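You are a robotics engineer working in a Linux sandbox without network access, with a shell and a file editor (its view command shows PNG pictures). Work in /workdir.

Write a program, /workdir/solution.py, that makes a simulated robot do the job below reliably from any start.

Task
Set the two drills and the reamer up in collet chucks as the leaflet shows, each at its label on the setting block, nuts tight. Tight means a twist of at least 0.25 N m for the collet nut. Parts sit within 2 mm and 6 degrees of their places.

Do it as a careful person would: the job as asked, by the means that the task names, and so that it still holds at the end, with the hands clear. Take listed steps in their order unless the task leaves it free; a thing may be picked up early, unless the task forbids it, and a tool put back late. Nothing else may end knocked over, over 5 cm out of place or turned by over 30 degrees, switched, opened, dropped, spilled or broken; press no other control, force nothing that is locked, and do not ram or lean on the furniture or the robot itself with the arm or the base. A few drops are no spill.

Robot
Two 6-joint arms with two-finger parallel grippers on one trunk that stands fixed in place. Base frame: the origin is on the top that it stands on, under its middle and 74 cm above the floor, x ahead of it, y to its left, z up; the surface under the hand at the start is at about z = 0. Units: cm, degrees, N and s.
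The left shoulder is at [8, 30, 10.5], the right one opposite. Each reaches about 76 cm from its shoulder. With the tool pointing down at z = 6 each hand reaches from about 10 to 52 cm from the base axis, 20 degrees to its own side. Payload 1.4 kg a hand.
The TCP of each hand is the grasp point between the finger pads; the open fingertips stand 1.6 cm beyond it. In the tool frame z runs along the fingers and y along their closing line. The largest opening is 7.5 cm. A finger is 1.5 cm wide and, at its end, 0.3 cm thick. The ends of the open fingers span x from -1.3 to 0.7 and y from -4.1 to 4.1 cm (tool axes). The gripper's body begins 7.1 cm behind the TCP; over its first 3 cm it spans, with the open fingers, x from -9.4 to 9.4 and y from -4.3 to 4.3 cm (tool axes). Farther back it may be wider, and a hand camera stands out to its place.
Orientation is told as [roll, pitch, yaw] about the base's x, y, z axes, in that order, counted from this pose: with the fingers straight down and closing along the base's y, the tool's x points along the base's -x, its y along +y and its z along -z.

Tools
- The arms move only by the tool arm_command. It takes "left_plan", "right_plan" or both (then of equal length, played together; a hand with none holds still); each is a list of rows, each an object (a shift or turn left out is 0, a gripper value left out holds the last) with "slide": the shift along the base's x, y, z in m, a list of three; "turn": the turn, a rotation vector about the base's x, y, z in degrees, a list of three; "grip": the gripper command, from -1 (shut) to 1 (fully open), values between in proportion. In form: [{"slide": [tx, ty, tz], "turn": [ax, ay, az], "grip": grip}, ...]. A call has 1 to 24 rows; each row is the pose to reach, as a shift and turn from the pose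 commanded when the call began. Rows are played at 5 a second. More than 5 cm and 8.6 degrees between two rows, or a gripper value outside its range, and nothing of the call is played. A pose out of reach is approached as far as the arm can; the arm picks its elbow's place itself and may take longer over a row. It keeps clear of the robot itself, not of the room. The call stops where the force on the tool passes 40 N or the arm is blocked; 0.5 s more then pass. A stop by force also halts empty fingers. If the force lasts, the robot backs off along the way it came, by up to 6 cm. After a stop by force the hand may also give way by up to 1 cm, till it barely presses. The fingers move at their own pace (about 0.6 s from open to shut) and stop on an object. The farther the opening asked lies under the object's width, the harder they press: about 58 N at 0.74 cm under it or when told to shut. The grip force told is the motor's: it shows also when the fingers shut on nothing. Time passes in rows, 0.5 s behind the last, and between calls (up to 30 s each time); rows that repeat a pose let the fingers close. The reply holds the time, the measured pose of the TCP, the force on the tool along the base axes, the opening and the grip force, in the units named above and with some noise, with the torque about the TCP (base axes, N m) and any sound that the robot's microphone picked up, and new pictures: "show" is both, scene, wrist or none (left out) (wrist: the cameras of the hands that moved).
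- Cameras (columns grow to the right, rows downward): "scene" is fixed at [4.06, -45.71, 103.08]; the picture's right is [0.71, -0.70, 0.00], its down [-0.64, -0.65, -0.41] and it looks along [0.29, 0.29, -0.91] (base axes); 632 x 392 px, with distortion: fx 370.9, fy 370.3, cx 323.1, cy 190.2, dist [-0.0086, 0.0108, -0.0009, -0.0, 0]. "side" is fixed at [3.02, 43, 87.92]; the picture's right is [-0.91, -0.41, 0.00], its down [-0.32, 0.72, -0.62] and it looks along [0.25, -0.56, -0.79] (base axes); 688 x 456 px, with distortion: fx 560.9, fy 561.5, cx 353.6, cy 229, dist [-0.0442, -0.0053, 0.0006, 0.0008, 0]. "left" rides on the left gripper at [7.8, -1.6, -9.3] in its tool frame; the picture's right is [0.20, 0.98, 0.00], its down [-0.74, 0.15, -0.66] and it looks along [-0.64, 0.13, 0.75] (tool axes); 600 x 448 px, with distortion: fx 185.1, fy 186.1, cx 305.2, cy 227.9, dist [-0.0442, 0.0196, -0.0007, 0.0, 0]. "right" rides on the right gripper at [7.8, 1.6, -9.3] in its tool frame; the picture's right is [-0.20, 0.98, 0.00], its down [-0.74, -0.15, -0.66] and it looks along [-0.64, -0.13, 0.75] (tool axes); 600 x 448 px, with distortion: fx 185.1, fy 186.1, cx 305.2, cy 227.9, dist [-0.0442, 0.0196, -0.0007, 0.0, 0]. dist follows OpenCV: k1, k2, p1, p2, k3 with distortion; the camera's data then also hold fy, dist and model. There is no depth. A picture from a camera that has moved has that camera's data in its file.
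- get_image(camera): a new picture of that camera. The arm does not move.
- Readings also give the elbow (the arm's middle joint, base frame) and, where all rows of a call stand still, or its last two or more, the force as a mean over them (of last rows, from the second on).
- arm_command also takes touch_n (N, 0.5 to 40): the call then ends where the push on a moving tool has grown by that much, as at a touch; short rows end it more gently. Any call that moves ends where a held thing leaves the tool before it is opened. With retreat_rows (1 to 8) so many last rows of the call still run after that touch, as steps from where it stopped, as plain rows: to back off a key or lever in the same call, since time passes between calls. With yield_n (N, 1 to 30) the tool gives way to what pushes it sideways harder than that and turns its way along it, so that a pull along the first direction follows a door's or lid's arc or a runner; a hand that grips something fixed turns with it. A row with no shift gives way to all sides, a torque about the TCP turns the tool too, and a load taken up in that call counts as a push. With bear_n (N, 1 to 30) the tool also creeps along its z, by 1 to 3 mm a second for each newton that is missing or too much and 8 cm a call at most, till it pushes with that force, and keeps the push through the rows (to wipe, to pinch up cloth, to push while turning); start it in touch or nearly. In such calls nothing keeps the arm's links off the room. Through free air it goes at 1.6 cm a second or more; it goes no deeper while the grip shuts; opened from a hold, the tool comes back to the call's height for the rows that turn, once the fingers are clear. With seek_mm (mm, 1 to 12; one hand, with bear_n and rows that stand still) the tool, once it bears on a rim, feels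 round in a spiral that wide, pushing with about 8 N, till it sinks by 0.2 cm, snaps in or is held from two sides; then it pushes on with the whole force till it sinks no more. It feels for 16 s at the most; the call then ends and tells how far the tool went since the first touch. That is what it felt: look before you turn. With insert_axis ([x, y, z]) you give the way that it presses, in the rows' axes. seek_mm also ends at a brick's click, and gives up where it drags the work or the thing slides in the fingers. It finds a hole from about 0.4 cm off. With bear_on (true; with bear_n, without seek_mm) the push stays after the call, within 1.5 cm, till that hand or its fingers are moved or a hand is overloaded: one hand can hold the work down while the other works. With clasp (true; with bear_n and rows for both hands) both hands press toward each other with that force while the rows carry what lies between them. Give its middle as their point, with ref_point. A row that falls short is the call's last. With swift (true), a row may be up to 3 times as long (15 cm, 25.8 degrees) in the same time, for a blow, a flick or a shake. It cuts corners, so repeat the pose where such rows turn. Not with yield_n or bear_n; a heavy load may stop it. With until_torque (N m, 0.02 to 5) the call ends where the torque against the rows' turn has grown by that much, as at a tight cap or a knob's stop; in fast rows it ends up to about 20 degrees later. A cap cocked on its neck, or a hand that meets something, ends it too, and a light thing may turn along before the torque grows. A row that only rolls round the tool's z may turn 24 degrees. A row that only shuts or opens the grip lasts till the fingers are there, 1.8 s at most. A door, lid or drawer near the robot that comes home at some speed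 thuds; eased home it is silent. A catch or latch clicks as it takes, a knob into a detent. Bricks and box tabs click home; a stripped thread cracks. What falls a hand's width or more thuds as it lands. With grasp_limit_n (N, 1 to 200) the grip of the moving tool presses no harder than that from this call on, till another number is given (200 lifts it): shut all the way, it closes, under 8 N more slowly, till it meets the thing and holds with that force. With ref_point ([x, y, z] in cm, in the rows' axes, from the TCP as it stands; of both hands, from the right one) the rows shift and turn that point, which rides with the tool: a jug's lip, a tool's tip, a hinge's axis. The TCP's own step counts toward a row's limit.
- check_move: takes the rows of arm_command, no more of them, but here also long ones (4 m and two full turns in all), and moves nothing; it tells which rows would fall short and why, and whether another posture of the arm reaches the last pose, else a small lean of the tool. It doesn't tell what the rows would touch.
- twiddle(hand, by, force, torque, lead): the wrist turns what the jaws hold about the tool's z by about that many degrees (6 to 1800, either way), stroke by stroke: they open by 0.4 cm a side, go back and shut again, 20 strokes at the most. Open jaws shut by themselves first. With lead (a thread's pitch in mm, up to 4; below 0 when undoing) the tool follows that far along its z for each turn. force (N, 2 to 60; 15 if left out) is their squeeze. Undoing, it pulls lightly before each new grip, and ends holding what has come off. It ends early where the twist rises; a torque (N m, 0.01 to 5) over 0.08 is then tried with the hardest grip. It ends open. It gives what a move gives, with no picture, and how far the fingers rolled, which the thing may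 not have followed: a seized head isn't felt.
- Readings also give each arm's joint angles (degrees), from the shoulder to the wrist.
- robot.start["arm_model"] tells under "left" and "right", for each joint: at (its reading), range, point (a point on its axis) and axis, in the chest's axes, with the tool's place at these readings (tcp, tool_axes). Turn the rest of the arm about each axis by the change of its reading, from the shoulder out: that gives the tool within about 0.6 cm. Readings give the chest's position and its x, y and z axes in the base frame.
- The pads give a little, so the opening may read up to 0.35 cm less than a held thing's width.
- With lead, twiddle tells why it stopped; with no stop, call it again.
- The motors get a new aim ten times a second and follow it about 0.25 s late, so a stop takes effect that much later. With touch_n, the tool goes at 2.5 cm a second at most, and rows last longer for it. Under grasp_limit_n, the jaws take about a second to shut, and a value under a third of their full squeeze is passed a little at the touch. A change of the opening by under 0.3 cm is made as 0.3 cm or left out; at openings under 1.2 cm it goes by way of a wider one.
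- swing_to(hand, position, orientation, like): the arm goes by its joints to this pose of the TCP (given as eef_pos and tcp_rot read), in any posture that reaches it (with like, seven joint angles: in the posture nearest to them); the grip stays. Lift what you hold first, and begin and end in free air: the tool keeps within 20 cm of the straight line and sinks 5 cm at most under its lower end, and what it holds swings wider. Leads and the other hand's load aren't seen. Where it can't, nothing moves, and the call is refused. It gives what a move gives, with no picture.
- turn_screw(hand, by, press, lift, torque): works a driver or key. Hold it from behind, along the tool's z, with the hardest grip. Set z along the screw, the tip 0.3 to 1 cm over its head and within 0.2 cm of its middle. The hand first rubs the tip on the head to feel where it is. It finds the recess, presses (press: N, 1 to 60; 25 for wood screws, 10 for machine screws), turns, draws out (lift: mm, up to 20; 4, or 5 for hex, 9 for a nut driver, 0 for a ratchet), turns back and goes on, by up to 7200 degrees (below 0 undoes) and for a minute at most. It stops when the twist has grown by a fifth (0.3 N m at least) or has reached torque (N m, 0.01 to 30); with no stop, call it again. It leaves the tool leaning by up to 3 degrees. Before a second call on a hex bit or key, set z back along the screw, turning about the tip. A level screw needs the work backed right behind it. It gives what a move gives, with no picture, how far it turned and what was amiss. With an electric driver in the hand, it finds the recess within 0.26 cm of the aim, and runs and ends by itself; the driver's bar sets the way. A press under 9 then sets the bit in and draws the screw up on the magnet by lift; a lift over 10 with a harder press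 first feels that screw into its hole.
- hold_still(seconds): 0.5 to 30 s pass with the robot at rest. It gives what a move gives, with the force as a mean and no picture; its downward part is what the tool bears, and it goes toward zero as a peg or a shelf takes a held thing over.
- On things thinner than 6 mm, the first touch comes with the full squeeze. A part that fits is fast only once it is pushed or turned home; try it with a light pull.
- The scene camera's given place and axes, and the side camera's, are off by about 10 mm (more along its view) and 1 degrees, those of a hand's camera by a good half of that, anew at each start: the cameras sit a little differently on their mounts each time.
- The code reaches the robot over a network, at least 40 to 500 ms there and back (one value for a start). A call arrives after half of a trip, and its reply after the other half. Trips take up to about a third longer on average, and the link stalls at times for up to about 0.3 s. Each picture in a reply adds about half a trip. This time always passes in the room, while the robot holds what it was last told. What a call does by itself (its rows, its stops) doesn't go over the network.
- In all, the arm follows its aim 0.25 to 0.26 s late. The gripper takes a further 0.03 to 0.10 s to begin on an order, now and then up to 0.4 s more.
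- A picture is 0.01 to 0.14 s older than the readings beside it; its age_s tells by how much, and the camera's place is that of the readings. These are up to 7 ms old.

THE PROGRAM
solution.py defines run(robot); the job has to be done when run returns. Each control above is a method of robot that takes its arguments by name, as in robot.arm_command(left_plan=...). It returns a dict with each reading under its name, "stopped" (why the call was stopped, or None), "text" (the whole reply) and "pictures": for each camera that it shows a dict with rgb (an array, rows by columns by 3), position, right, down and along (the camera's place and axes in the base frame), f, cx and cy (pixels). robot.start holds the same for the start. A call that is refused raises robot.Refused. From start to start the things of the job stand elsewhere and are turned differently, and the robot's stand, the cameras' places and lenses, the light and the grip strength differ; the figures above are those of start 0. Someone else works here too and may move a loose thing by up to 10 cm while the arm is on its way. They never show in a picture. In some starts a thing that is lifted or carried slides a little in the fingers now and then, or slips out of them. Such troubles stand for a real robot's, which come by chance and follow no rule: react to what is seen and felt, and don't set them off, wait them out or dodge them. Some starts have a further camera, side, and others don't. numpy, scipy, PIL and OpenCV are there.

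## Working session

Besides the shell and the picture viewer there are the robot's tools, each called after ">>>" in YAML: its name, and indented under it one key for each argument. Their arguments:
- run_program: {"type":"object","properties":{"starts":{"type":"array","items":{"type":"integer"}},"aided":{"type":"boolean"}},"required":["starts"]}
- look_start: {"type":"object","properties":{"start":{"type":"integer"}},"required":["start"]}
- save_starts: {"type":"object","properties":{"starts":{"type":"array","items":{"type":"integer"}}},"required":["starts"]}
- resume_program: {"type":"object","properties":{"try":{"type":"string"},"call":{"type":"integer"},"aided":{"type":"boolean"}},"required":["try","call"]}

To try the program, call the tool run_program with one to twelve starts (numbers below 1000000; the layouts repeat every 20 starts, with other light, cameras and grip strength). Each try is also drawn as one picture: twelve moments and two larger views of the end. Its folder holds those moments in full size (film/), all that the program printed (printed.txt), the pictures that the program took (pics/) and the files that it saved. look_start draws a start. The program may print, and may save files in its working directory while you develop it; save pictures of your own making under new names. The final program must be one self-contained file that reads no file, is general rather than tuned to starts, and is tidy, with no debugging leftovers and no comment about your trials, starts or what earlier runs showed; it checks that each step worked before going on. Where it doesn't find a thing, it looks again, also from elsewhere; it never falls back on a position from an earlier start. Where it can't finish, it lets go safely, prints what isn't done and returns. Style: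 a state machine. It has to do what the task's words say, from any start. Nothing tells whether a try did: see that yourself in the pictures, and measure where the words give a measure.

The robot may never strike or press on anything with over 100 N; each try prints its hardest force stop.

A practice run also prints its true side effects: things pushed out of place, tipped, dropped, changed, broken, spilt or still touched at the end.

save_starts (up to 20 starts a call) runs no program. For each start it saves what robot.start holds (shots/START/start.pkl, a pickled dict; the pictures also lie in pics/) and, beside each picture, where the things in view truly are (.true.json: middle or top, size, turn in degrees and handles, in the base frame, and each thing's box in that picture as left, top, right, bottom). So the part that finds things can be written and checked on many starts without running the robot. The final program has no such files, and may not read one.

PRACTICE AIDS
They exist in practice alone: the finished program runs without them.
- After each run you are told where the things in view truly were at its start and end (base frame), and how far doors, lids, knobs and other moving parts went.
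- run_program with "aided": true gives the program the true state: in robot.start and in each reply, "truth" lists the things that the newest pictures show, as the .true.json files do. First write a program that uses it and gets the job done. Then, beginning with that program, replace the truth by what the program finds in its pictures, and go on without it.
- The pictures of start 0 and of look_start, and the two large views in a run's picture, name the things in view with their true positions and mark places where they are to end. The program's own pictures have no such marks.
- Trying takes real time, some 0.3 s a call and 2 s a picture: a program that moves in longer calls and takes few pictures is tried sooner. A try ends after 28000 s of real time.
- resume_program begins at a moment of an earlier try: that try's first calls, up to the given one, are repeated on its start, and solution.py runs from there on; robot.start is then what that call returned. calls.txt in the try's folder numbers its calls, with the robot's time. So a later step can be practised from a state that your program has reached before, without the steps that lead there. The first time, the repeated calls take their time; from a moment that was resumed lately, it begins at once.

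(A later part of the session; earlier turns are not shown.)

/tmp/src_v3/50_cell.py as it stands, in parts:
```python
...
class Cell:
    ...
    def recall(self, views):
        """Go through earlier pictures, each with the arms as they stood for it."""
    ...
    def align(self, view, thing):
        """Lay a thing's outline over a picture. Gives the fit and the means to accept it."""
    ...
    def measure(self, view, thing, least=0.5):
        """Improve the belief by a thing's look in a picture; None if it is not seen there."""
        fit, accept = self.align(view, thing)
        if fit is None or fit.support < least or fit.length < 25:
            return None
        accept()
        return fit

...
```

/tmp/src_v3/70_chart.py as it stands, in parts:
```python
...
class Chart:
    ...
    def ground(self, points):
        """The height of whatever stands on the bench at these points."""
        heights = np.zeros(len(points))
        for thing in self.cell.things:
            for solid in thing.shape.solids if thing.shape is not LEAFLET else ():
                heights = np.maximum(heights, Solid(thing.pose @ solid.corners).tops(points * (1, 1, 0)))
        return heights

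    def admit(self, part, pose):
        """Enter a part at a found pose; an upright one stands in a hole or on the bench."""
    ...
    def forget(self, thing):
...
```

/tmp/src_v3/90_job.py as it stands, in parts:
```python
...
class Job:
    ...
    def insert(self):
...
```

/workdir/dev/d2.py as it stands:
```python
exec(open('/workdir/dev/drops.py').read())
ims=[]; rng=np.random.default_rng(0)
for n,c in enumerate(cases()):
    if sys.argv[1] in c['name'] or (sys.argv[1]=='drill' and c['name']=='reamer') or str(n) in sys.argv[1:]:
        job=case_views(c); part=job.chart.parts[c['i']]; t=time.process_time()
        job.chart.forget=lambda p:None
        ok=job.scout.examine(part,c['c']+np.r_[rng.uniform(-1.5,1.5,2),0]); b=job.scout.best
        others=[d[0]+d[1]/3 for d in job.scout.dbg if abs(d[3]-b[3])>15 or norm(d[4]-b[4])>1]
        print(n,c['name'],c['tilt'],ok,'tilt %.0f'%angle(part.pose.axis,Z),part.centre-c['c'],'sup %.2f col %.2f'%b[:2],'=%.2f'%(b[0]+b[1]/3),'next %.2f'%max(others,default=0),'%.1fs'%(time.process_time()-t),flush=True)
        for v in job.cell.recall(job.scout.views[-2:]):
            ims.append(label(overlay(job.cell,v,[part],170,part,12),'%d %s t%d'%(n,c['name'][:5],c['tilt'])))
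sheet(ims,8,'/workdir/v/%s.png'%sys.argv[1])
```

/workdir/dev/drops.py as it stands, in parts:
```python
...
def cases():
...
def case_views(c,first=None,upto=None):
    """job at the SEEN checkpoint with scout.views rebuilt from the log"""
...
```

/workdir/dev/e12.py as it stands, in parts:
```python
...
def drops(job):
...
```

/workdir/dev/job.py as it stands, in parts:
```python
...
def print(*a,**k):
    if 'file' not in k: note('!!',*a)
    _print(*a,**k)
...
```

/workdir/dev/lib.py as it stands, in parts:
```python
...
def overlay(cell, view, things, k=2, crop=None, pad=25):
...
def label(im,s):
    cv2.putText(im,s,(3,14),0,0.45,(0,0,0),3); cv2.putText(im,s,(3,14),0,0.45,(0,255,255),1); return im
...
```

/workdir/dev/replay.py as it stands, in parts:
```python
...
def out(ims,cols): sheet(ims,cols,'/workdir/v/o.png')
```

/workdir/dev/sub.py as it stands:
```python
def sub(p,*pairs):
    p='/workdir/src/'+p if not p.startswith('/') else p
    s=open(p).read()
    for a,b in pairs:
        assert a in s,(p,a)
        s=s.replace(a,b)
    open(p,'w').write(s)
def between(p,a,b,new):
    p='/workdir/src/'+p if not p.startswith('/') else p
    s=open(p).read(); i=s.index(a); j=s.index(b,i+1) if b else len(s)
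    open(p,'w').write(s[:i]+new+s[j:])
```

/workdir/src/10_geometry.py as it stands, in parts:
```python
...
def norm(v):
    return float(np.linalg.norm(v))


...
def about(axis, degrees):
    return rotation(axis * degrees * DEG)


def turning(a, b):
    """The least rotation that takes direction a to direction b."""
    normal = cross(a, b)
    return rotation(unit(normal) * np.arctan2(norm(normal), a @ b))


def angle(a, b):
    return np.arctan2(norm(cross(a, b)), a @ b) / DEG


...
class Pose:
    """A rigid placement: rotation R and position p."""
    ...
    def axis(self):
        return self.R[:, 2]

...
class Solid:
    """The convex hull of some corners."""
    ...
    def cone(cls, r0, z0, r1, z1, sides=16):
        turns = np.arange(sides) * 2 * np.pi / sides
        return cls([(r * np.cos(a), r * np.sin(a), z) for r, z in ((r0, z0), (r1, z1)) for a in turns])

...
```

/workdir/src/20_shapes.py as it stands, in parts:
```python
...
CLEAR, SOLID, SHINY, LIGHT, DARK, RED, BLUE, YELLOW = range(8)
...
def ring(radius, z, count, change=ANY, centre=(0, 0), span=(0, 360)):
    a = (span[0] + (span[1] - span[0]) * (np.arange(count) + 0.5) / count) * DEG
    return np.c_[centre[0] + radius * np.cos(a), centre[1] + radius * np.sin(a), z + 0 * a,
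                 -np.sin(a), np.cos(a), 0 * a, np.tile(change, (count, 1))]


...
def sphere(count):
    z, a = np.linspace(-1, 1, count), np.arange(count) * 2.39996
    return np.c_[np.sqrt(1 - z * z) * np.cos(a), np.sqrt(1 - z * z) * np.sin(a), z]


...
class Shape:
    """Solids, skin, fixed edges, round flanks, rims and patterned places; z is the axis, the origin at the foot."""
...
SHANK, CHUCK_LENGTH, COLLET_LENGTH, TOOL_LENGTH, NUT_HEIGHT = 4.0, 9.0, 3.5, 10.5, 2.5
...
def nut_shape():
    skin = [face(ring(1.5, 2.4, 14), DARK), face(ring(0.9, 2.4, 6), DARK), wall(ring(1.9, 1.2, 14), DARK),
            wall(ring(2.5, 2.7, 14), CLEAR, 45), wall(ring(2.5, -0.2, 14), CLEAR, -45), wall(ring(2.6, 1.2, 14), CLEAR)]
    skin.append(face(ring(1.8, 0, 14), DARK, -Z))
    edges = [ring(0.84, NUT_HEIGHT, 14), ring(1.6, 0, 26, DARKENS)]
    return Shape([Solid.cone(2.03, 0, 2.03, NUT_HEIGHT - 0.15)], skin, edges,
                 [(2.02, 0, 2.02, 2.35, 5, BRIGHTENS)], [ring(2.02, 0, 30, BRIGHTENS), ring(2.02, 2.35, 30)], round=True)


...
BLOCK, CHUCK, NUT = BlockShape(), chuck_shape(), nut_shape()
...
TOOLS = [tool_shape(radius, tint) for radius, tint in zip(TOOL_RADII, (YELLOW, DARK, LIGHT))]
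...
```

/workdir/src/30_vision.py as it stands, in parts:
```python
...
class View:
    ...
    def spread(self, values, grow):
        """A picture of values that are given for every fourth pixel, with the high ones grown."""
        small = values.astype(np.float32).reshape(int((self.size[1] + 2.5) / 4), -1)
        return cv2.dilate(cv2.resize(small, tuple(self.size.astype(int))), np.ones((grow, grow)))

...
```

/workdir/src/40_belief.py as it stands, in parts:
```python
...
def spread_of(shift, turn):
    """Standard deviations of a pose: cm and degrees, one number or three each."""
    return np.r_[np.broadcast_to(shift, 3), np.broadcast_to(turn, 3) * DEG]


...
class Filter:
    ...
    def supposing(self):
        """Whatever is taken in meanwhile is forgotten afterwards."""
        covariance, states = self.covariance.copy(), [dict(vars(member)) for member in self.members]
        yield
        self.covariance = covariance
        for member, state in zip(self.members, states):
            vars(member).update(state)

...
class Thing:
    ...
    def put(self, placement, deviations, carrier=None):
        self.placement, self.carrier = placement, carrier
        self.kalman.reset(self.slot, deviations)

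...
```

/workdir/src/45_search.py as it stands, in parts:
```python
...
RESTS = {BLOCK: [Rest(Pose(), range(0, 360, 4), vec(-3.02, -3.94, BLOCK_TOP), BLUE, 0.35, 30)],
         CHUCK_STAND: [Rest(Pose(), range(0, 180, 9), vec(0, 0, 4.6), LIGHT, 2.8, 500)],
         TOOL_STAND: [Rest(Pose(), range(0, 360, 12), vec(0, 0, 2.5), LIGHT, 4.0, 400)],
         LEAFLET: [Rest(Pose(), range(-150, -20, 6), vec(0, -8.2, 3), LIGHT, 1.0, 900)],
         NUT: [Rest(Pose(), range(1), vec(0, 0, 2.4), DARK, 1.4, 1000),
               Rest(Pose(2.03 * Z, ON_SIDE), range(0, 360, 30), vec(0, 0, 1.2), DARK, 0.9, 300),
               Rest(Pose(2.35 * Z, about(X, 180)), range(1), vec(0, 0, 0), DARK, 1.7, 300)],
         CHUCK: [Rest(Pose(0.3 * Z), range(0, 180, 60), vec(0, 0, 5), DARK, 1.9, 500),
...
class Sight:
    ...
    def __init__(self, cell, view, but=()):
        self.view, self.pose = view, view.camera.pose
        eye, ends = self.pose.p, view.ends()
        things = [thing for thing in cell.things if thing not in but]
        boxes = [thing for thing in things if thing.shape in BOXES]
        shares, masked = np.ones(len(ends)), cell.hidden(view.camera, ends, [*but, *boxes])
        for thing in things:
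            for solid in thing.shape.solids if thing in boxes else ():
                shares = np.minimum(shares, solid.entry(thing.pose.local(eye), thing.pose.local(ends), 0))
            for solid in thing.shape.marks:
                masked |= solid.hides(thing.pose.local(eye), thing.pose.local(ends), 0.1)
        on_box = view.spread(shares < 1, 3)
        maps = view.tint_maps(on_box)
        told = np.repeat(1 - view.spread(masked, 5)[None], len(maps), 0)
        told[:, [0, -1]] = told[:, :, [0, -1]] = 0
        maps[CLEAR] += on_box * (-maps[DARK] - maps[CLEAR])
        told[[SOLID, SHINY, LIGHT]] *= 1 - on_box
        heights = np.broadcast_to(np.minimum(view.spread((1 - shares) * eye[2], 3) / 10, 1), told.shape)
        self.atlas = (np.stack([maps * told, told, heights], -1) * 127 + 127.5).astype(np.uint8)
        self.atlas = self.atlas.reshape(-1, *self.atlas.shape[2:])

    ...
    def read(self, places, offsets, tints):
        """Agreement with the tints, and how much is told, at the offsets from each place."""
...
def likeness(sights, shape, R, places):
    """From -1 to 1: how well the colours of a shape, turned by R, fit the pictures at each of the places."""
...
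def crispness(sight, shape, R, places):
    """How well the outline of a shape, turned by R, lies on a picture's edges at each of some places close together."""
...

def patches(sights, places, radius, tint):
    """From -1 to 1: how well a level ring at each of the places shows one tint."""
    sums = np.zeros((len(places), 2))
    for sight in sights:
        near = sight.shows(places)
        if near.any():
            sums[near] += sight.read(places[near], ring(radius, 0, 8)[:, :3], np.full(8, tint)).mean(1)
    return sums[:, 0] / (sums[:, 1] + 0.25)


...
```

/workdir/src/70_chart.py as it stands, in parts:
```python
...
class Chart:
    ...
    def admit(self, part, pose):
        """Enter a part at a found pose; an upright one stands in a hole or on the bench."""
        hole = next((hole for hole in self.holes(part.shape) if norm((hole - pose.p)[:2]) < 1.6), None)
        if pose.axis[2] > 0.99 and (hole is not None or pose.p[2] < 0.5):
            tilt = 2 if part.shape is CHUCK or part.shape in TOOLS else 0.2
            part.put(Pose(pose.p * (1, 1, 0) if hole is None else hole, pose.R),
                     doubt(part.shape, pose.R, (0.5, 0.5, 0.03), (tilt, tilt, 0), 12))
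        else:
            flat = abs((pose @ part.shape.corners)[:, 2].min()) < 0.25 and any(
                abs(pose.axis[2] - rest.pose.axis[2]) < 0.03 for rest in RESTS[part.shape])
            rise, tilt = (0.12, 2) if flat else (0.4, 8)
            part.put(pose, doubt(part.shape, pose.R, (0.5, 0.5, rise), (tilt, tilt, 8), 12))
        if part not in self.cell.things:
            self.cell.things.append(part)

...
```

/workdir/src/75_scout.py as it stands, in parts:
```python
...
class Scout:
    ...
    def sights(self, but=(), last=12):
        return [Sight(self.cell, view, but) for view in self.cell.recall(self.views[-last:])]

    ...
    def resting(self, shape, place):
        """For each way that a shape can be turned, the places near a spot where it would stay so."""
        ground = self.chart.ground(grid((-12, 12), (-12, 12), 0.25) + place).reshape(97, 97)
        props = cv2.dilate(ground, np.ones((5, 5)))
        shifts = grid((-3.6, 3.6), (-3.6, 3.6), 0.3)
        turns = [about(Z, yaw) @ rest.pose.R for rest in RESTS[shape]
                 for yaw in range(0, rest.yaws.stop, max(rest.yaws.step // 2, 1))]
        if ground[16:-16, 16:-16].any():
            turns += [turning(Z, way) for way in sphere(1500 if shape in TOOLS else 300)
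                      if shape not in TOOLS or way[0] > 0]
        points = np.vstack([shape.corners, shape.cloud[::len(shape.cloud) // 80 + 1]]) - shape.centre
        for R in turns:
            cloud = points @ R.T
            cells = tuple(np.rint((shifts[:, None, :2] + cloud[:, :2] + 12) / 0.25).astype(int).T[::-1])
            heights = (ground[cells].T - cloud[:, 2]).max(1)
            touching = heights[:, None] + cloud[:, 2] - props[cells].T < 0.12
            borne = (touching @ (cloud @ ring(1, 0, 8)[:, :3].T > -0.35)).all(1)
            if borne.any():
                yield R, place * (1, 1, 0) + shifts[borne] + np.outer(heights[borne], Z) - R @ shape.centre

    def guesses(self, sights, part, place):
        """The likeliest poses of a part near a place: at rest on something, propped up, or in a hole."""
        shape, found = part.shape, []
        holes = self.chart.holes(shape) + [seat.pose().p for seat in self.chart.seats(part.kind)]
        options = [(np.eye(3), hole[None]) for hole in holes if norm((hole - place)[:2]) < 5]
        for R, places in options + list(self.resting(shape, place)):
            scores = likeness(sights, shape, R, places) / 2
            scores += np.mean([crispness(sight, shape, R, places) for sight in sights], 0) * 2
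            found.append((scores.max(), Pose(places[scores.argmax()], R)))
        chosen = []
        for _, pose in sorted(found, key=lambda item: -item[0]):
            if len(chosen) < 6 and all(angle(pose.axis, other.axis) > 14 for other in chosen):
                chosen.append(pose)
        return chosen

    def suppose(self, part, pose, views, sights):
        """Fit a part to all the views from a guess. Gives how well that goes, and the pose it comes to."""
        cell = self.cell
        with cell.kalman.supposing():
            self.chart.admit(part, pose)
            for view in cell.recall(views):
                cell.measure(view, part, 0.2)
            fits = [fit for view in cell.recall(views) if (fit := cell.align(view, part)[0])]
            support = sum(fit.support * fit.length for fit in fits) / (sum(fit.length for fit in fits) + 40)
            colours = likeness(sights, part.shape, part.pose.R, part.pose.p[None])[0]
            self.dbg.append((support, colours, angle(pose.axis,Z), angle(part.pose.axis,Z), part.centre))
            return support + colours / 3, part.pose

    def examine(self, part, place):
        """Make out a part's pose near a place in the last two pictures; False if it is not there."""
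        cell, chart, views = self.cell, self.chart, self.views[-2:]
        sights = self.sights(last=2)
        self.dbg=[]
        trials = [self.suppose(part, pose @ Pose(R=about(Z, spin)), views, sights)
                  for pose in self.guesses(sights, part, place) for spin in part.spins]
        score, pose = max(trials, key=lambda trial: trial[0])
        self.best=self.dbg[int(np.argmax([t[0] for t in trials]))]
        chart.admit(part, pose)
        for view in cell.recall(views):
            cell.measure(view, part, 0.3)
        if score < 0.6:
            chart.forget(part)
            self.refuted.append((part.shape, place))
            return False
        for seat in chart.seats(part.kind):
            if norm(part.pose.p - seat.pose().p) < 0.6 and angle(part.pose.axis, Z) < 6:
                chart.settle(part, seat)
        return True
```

View /workdir/v/drill.png

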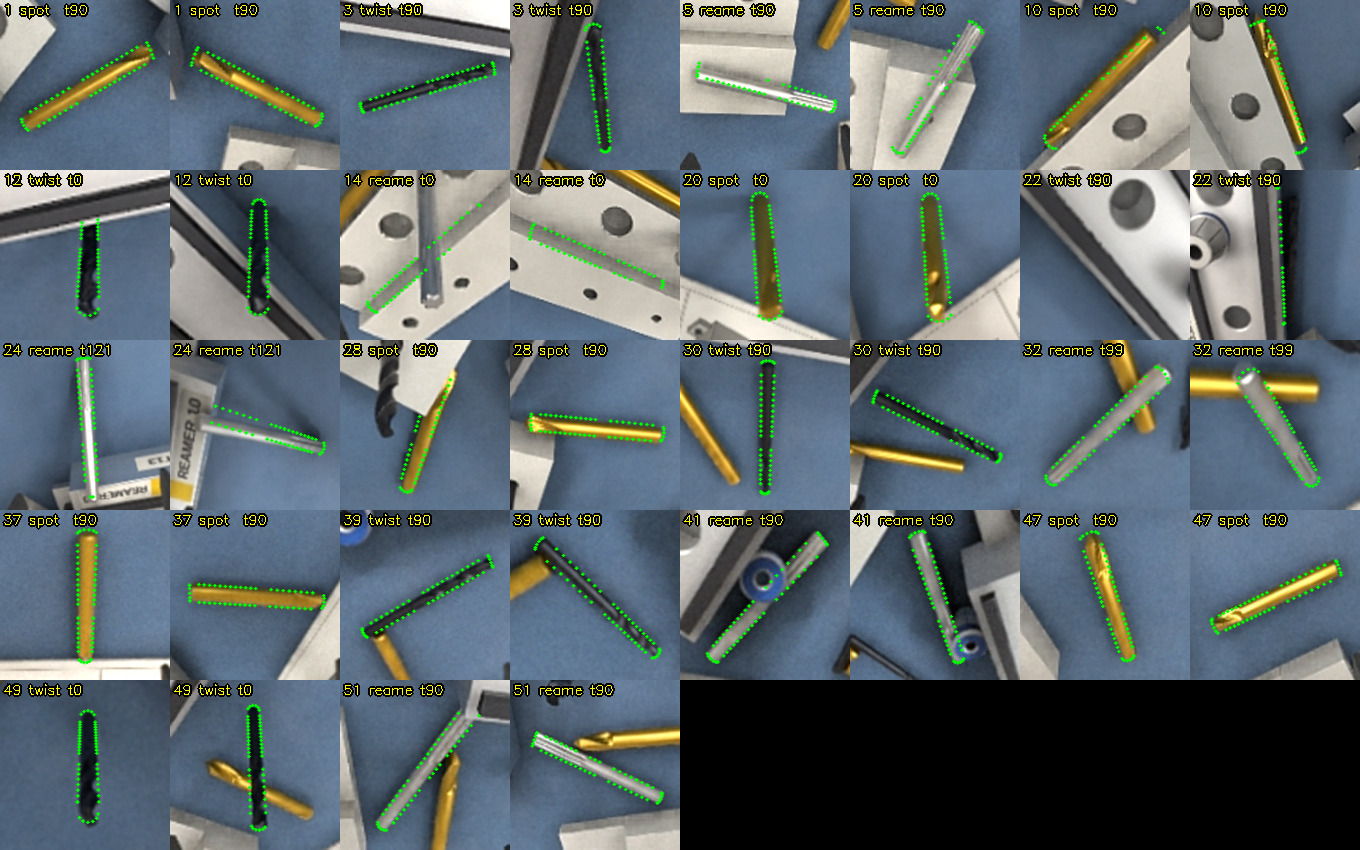

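View /workdir/v/nut.png

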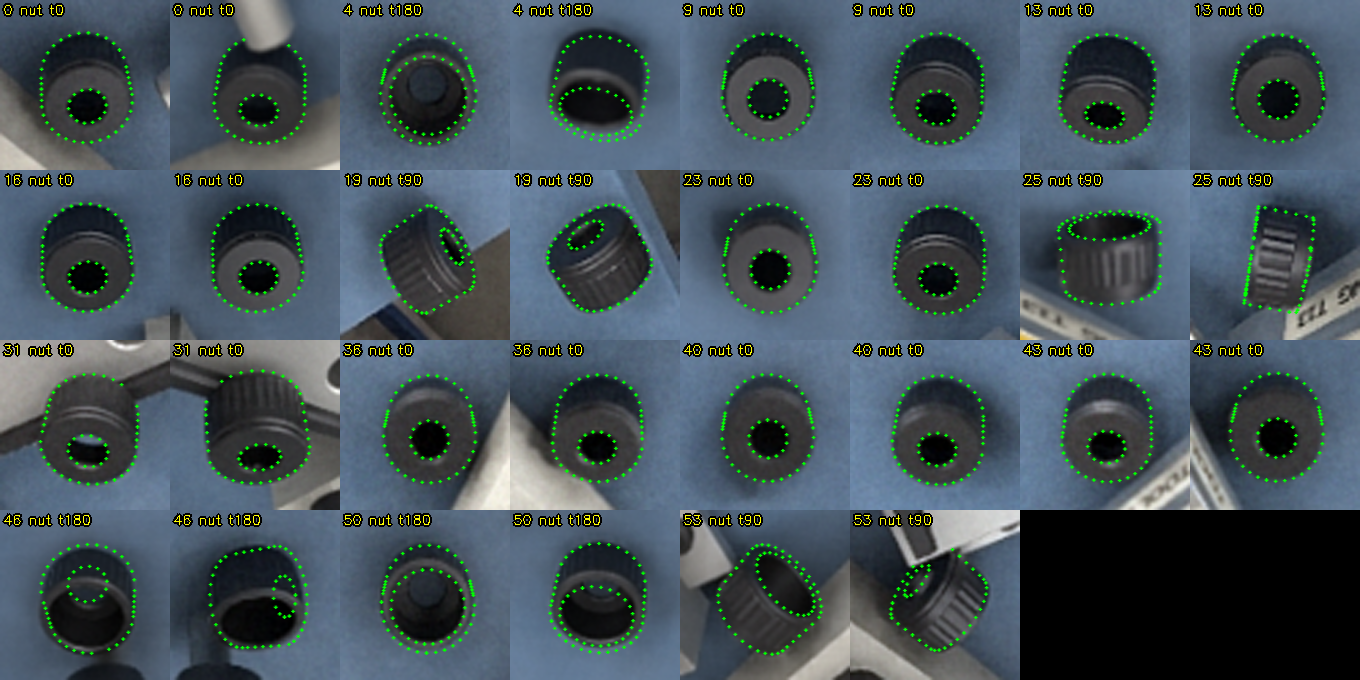

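```bash
cd /workdir; cat > dev/x.py <<'E'
exec(open('/workdir/dev/drops.py').read())
C=cases(); ims=[]
for n in (50,46,4):
    c=C[n]; job=case_views(c); part=job.chart.parts[c['i']]; sc=job.scout
    job.chart.forget=lambda p:None
    for g in sc.guesses(sc.sights(last=2),part,c['c']): print(n,'guess',angle(g.axis,Z),g@NUT.centre-c['c'])
    sc.examine(part,c['c'])
    for d in sc.dbg: print(np.round(d[:4],2),d[4]-c['c'])
    part.put(Pose(part.centre*(1,1,0)+2.55*Z,about(X,180)),spread_of((.3,.3,.01),.01))
    for v in job.cell.recall(job.scout.views[-2:]): print(_f.support if (_f:=job.cell.measure(v,part,0.1)) else 0)
    for v in job.cell.recall(job.scout.views[-2:]):
        ims.append(label(overlay(job.cell,v,[part],330,part,12),'%d %s t%d'%(n,c['name'][:5],c['tilt'])))
out(ims,3)
E
python3 dev/x.py
```

```text
50 guess 180.0 [-0.   -0.3  -0.12]
50 guess 62.729370404496095 [-0.3  -0.    1.03]
50 guess 59.22248846403417 [-0.3  -0.    1.04]
50 guess 0.0 [-0.   -0.3  -0.12]
50 guess 60.551648096517404 [-0.3   0.3   1.04]
50 guess 52.745883921313784 [-0.3  -0.3   1.02]
[  0.6    0.81 180.   179.07] [-0.1  -0.34  0.28]
[ 0.41  0.76 62.73 61.7 ] [-0.3  -0.01  0.77]
[ 0.45  0.78 59.22 62.8 ] [-0.21 -0.09  0.7 ]
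[0.46 0.75 0.   0.03] [-0.08 -0.55 -0.12]
[ 0.34  0.71 60.55 59.6 ] [ 0.14 -0.05  0.58]
[ 0.4   0.8  52.75 41.03] [-0.02 -0.27  0.12]
0.5234576138279936
0.5899021952725098
46 guess 90.0 [-0.3  -0.9   0.73]
46 guess 42.34260545220718 [-0.9  -0.9   0.94]
46 guess 90.0 [-0.3  -0.9   0.73]
46 guess 90.0 [-0.3  -0.6   0.73]
46 guess 90.0 [-0.6  -0.3   0.73]
46 guess 97.49471745392668 [-0.9  -1.2   0.83]
[ 0.31  0.46 90.   89.59] [-0.42 -0.55  0.6 ]
[ 0.33  0.65 42.34 44.39] [-0.35 -0.47  0.57]
[ 0.32  0.49 90.   89.2 ] [-0.38 -0.54  0.58]
[ 0.26  0.5  90.   88.7 ] [-0.42 -0.48  0.53]
[ 0.33  0.29 90.   89.17] [-0.47 -0.08  0.59]
[ 0.32  0.4  97.49 92.99] [-0.51 -0.88  0.36]
0.5748005665279827
0.6368785192845466
4 guess 180.0 [-0.3  -0.3  -0.12]
4 guess 0.0 [-0.3  -0.3  -0.12]
4 guess 86.74062275999879 [-0.6   0.3   0.77]
4 guess 62.729370404496095 [-0.6   0.3   1.03]
4 guess 90.0 [-0.3  -0.    0.73]
4 guess 49.797954915610916 [-0.3   0.3   0.99]
[  0.62   0.59 180.   178.16] [-0.27 -0.22  0.21]
[0.45 0.81 0.   0.02] [-0.15 -0.17 -0.12]
[ 0.36  0.69 86.74 76.85] [-0.36  0.05  0.58]
[ 0.39  0.7  62.73 65.28] [-0.41  0.16  0.42]
[ 0.28  0.71 90.   87.87] [-0.37 -0.11  0.62]
[ 0.28  0.67 49.8  63.61] [0.11 0.03 0.62]
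0.5754017540295661
0.6211516404131902
```

View /workdir/v/o.png

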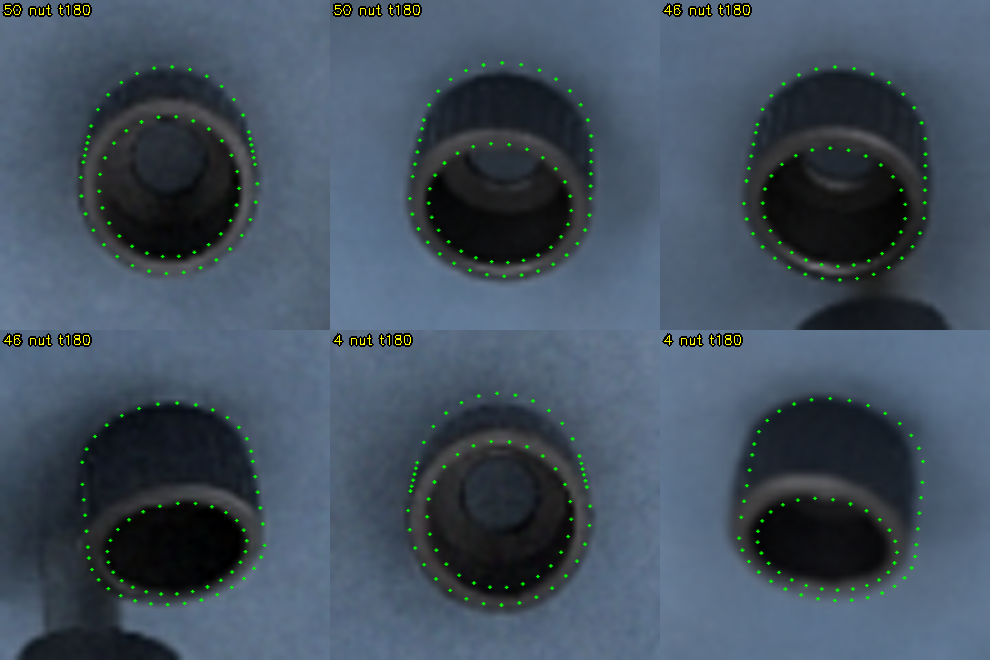

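```bash
cd /workdir; cat > /tmp/ed.py <<'E'
import sys; sys.path.insert(0,'/workdir/dev')
from sub import *
sub('45_search.py',('''        heights = np.broadcast_to(np.minimum(view.spread((1 - shares) * eye[2], 3) / 10, 1), told.shape)
''','''        heights = view.spread((1 - shares) * eye[2], 3)
        told[CLEAR] *= cv2.morphologyEx(heights, cv2.MORPH_GRADIENT, np.ones((3, 3))) < 0.02
        heights = np.broadcast_to(np.minimum(heights / 10, 1), told.shape)
'''),('Pose(2.35 * Z, about(X, 180))','Pose(NUT_HEIGHT * Z, about(X, 180))'))
sub('20_shapes.py',('''    return Shape([Solid.cone(2.03, 0, 2.03, NUT_HEIGHT - 0.15)], skin, edges,
''','''    body = Solid([*Solid.cone(2.03, 0, 2.03, 2.35).corners, *Solid.cone(2.03, 2.35, 1.85, NUT_HEIGHT).corners[16:]])
    return Shape([body], skin, edges,
'''))
sub('70_chart.py',('rise, tilt = (0.12, 2) if flat else (0.4, 8)','rise, tilt = (0.15 if part.shape is CHUCK else 0.06, 2) if flat else (0.4, 8)'))
between('75_scout.py','        turns = [about(Z, yaw) @ rest.pose.R for rest','    def guesses','''        turns = [(about(Z, yaw) @ rest.pose.R, 0) for rest in RESTS[shape]
                 for yaw in range(0, rest.yaws.stop, max(rest.yaws.step // 2, 1))]
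        if ground[16:-16, 16:-16].any():
            turns += [(turning(Z, way), 0.3) for way in sphere(1500 if shape in TOOLS else 300)
                      if shape not in TOOLS or 0 < way[2] < 0.9]
        points = np.vstack([shape.corners, shape.cloud[::len(shape.cloud) // 80 + 1]]) - shape.centre
        for R, least_prop in turns:
            cloud = points @ R.T
            cells = tuple(np.rint((shifts[:, None, :2] + cloud[:, :2] + 12) / 0.25).astype(int).T[::-1])
            heights, under = (ground[cells].T - cloud[:, 2]).max(1), props[cells].T
            touching = heights[:, None] + cloud[:, 2] - under < 0.12
            borne = (touching @ (cloud @ ring(1, 0, 8)[:, :3].T > -0.35)).all(1)
            borne &= (touching * under).max(1) >= least_prop
            if borne.any():
                yield R, place * (1, 1, 0) + shifts[borne] + np.outer(heights[borne], Z) - R @ shape.centre

''')
between('75_scout.py','        for R, places in options','        for seat in chart.seats','''        for R, places in options + list(self.resting(shape, place)):
            scores = agreement(sights, shape, R, places)
            found.append((scores.max(), Pose(places[scores.argmax()], R)))
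        chosen = []
        for _, pose in sorted(found, key=lambda item: -item[0]):
            alike = [other for other in chosen if abs(other.axis[2] - pose.axis[2]) < 0.2]
            if len(chosen) < 7 and len(alike) < 3 and all(angle(pose.axis, other.axis) > 14 for other in alike):
                chosen.append(pose)
        return chosen

    def fit(self, part, guess, views):
        self.chart.admit(part, guess)
        for view in self.cell.recall(views):
            self.cell.measure(view, part, 0.2)

    def rating(self, part, guess, views, sights):
        """How well a part can be fitted to all the views from a guess."""
        with self.cell.kalman.supposing():
            self.fit(part, guess, views)
            fits = [fit for view in self.cell.recall(views) if (fit := self.cell.align(view, part)[0])]
            support = sum(fit.support * fit.length for fit in fits) / (sum(fit.length for fit in fits) + 40)
            a = agreement(sights, part.shape, part.pose.R, part.pose.p[None])[0]
            self.dbg.append((support, a, angle(guess.axis,Z), angle(part.pose.axis,Z), part.centre))
            return support + a / 2

    def examine(self, part, place):
        """Make out a part's pose near a place in the last two pictures; False if it is not there."""
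        chart, views, sights = self.chart, self.views[-2:], self.sights(last=2)
        self.dbg=[]
        guesses = [pose @ Pose(R=about(Z, spin)) for pose in self.guesses(sights, part, place) for spin in part.spins]
        ratings = [self.rating(part, guess, views, sights) for guess in guesses]
        self.best=self.dbg[int(np.argmax(ratings))]
        self.fit(part, guesses[np.argmax(ratings)], views)
        if max(ratings) < 0.7:
            chart.forget(part)
            self.refuted.append((part.shape, place))
            return False
''')
sub('45_search.py',('''def patches(''','''def agreement(sights, shape, R, places):
    edges = np.mean([crispness(sight, shape, R, places) for sight in sights], 0)
    return 2 * edges + likeness(sights, shape, R, places) / 2


def patches('''))
E
python3 /tmp/ed.py; sed -i "s#d\[0\]+d\[1\]/3#d[0]+d[1]/2#; s#b\[0\]+b\[1\]/3#b[0]+b[1]/2#" dev/d2.py
(python3 dev/d2.py collet > /tmp/a.txt; python3 dev/d2.py chuck >> /tmp/a.txt) & (python3 dev/d2.py nut > /tmp/b.txt;  python3 dev/d2.py drill >> /tmp/b.txt); wait; cat /tmp/a.txt /tmp/b.txt | sed 's/  */ /g;s/ collet//;s/ drill//;s/True //;s/ [0-9.]*s$//'
```

```text
2 small 81.0 tilt 81 [-0.42 -0.09 0.01] sup 0.66 col 0.67 =0.99 next 0.48
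6 large 180.0 tilt 173 [-0.1 0.04 0.1 ] sup 0.44 col 0.56 =0.72 next 0.46
7 medium 81.0 False tilt 84 [-0.25 -0.1 0.04] sup 0.47 col 0.27 =0.60 next 0.44
11 small 81.0 tilt 78 [-0.76 -0.68 0.03] sup 0.51 col 0.49 =0.75 next 0.20
15 large 81.0 tilt 81 [-0.35 -0.25 0.03] sup 0.63 col 0.83 =1.05 next 0.25
17 medium 81.0 tilt 83 [-0.38 -0.14 -0. ] sup 0.47 col 0.69 =0.81 next 0.00
21 small 180.0 False tilt 179 [-0.32 -0.13 0.01] sup 0.54 col 0.29 =0.68 next 0.39
26 medium 81.0 tilt 80 [-0.22 -0.13 0.03] sup 0.46 col 0.84 =0.88 next 0.00
29 small 81.0 tilt 79 [-0.14 -0.59 0.02] sup 0.54 col 0.76 =0.92 next 0.31
33 large 81.0 tilt 81 [-0.12 -0.62 -0.01] sup 0.50 col 0.69 =0.84 next 0.19
34 medium 180.0 tilt 177 [-0.19 -0.41 -0.04] sup 0.47 col 0.67 =0.80 next 0.47
38 small 0.0 False tilt 9 [0.5 0.15 0.06] sup 0.30 col 0.49 =0.55 next 0.45
42 large 81.0 tilt 81 [0.19 0.44 0.05] sup 0.64 col 0.71 =0.99 next 0.52
44 medium 112.0 False tilt 112 [0.25 0.2 0.21] sup 0.48 col 0.37 =0.66 next 0.55
48 small 81.0 tilt 80 [-0.2 -0.39 0.03] sup 0.53 col 0.77 =0.92 next 0.29
52 large 81.0 tilt 81 [-0.24 -0.39 0.03] sup 0.57 col 0.74 =0.94 next 0.33
54 medium 81.0 tilt 79 [-0.26 -0.36 -0.01] sup 0.54 col 0.73 =0.91 next 0.41
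8 chuck 0.0 tilt 1 [-0.19 -0.16 -0.15] sup 0.64 col 1.07 =1.17 next 1.04
18 chuck 90.0 tilt 90 [-0.27 -0.16 -0.04] sup 0.62 col 0.55 =0.90 next 0.50
27 chuck 90.0 tilt 90 [ 0.07 0. -0.17] sup 0.57 col 0.84 =0.99 next 0.69
35 chuck 0.0 tilt 0 [ 0.07 -0.46 0. ] sup 0.74 col 1.12 =1.30 next 0.59
45 chuck 90.0 tilt 92 [ 0.42 0.16 -0.13] sup 0.56 col 1.06 =1.09 next 0.79
55 chuck 70.0 tilt 80 [-0.43 -0.4 0.75] sup 0.43 col 0.84 =0.85 next 0.56
0 nut 0.0 tilt 1 [-0.24 -0.11 -0.04] sup 0.61 col 0.96 =1.09 next 0.59
4 nut 180.0 tilt 178 [-0.23 -0.18 0.04] sup 0.58 col 1.21 =1.19 next 1.02
9 nut 0.0 tilt 0 [-0.25 -0.22 -0.05] sup 0.70 col 1.43 =1.42 next 0.75
13 nut 0.0 tilt 0 [-0.46 -0.2 -0.06] sup 0.69 col 1.46 =1.42 next 0.97
16 nut 0.0 tilt 0 [-0.34 -0.22 -0.06] sup 0.68 col 1.45 =1.41 next 0.94
19 nut 90.0 tilt 89 [-0.02 -0. -0.08] sup 0.58 col 1.22 =1.19 next 0.79
23 nut 0.0 tilt 0 [-0.01 -0.18 -0.05] sup 0.70 col 1.31 =1.35 next 0.74
25 nut 90.0 tilt 91 [-0.04 -0.07 -0.04] sup 0.47 col 0.82 =0.89 next 0.74
31 nut 0.0 tilt 2 [ 0.17 -0.66 -0.11] sup 0.64 col 1.02 =1.15 next 0.74
36 nut 0.0 tilt 0 [-0.22 0.36 -0.05] sup 0.58 col 1.10 =1.13 next 0.80
40 nut 0.0 tilt 0 [-0.02 0.14 -0.05] sup 0.63 col 1.38 =1.32 next 0.93
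43 nut 0.0 tilt 0 [ 0.16 0.16 -0.05] sup 0.56 col 1.15 =1.14 next 0.77
46 nut 180.0 tilt 44 [-0.27 -0.53 0.19] sup 0.35 col 0.95 =0.83 next 0.71
50 nut 180.0 tilt 178 [-0.08 -0.32 0.03] sup 0.58 col 1.40 =1.28 next 1.05
53 nut 90.0 tilt 92 [-0.07 -0.44 -0.05] sup 0.47 col 0.59 =0.76 next 0.64
1 spot 90.0 tilt 90 [-0.02 -0.28 0.03] sup 0.55 col 1.49 =1.30 next 1.01
3 twist 90.0 tilt 90 [-0.04 -0.28 0.01] sup 0.66 col 1.41 =1.36 next 1.01
5 reamer 90.0 tilt 92 [-0.08 -0.47 -0.16] sup 0.52 col 1.01 =1.03 next 0.80
10 spot 90.0 tilt 81 [-0.07 -0.47 0.11] sup 0.62 col 0.80 =1.02 next 0.90
12 twist 0.0 tilt 0 [-0.5 -0.29 -0.15] sup 0.54 col 0.81 =0.95 next 0.77
14 reamer 0.0 tilt 0 [-0.54 -0.4 0.06] sup 0.68 col 0.78 =1.07 next 0.79
20 spot 0.0 tilt 1 [-0.02 -0.23 -0.17] sup 0.62 col 1.30 =1.27 next 0.55
22 twist 90.0 False tilt 90 [-0.4 -0.16 0.01] sup 0.44 col 0.45 =0.67 next 0.58
24 reamer 121.0 tilt 61 [-0.03 -0.08 -0.13] sup 0.55 col 0.80 =0.95 next 0.81
28 spot 90.0 tilt 91 [ 0.65 -0.65 -0.06] sup 0.54 col 1.23 =1.16 next 0.87
30 twist 90.0 tilt 91 [-0.01 -0.67 -0. ] sup 0.68 col 1.46 =1.41 next 0.87
32 reamer 99.0 tilt 81 [ 0.2 -0.82 -0.18] sup 0.68 col 0.94 =1.15 next 1.13
37 spot 90.0 tilt 90 [0.17 0.31 0.05] sup 0.64 col 1.33 =1.31 next 0.71
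39 twist 90.0 tilt 89 [0.17 0.32 0.01] sup 0.68 col 1.31 =1.33 next 0.82
41 reamer 90.0 tilt 91 [0.24 0.4 0.02] sup 0.66 col 1.16 =1.24 next 1.06
47 spot 90.0 tilt 89 [-0.1 -0.59 -0.01] sup 0.67 col 1.52 =1.43 next 1.01
49 twist 0.0 tilt 0 [-0.17 -0.35 -0.15] sup 0.64 col 1.42 =1.35 next 0.56
51 reamer 90.0 tilt 90 [-0.39 -0.4 0.41] sup 0.73 col 1.07 =1.27 next 1.16
```

```bash
cd /workdir; cat > dev/x.py <<'E'
exec(open('/workdir/dev/drops.py').read())
C=cases(); ims=[]
for n in (46,55,51,10):
    c=C[n]; job=case_views(c); part=job.chart.parts[c['i']]; sc=job.scout
    job.chart.forget=lambda p:None
    print(n,[(t.name,t.centre) for t in job.cell.things if norm(t.centre-c['c'])<8])
    sc.examine(part,c['c'])
    for d in sc.dbg[:14]: print(np.round(d[:4],2),d[4]-c['c'])
    for v in job.cell.recall(job.scout.views[-2:]):
        ims.append(label(overlay(job.cell,v,[part],330,part,22),'%d %s t%d'%(n,c['name'][:5],c['tilt'])))
out(ims,4)
E
python3 dev/x.py
```

```text
46 [('chuck', array([39.05, 21.7 ,  4.5 ]))]
[ 0.3   0.77 90.57 91.89] [-0.34 -0.43  0.63]
[ 0.28  0.75 90.   90.46] [-0.45 -0.48  0.67]
[ 0.35  0.94 42.34 45.16] [-0.17 -0.59  0.04]
[ 0.36  0.94 93.64 92.04] [-0.2  -0.18  0.08]
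[ 0.35  0.86 51.29 55.35] [-0.   -0.84  0.66]
[ 0.42  1.09 28.41 33.44] [-0.17 -0.3   0.04]
[ 0.22  0.33 64.02 67.74] [-0.51 -0.06  1.66]
55 [('nut', array([  8.78, -10.06,   1.26]))]
[ 0.38  0.76 90.   83.54] [-0.54 -0.35  0.88]
[ 0.38  0.74 90.   84.59] [-0.56 -0.37  0.9 ]
[ 0.36  0.78 90.   83.82] [-0.57 -0.35  0.91]
[ 0.4   0.73 90.   82.95] [-0.55 -0.34  0.91]
[ 0.5   0.88 90.   74.39] [-0.22 -0.33  0.2 ]
[ 0.38  0.75 90.   83.54] [-0.56 -0.33  0.93]
[ 0.38  0.76 90.   84.1 ] [-0.59 -0.28  0.96]
[ 0.35  0.72 84.05 84.47] [-0.57 -0.51  1.05]
[ 0.42  0.82 84.05 80.64] [-0.46 -0.38  0.8 ]
[ 0.3   0.73 84.05 88.  ] [-0.44 -0.45  0.62]
[ 0.41  0.78 84.05 80.26] [-0.42 -0.47  0.76]
[ 0.38  0.73 84.05 83.23] [-0.52 -0.55  0.99]
[ 0.41  0.8  84.05 81.74] [-0.44 -0.4   0.74]
[ 0.4   0.79 84.05 81.6 ] [-0.45 -0.44  0.75]
51 [('spot drill', array([ 43.78, -30.6 ,   0.55]))]
[ 0.75  1.14 86.37 89.86] [-0.38 -0.36  0.27]
[ 0.71  1.07 90.   90.39] [-0.14 -0.5   0.  ]
[ 0.69  0.96 73.53 89.28] [-1.35  0.11  0.1 ]
[ 0.74  1.07 75.51 90.02] [-0.44 -0.39  0.42]
[ 0.62  0.91 69.74 86.78] [-1.51  0.17  0.39]
[ 0.42  0.47 59.76 65.55] [-2.43 -0.42  2.29]
[ 0.37  0.51 60.81 65.54] [ 2.98 -2.91  1.88]
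10 [('tool stand', array([ 40.63, -50.98,   1.71]))]
[ 0.63  0.8  84.91 97.41] [-0.05 -0.55 -0.01]
[ 0.6   0.81 86.21 81.63] [-0.05 -0.53 -0.07]
[ 0.53  0.64 72.33 69.51] [ 0.23 -0.28 -0.2 ]
[0.29 0.43 0.   4.2 ] [-1.26 -1.21  4.55]
[ 0.4   0.53 59.58 62.21] [-0.45  1.47  2.37]
[ 0.54  0.5  72.01 85.08] [-0.12  0.43  1.89]
[ 0.63  0.44 90.   90.81] [0.24 0.93 1.35]
```

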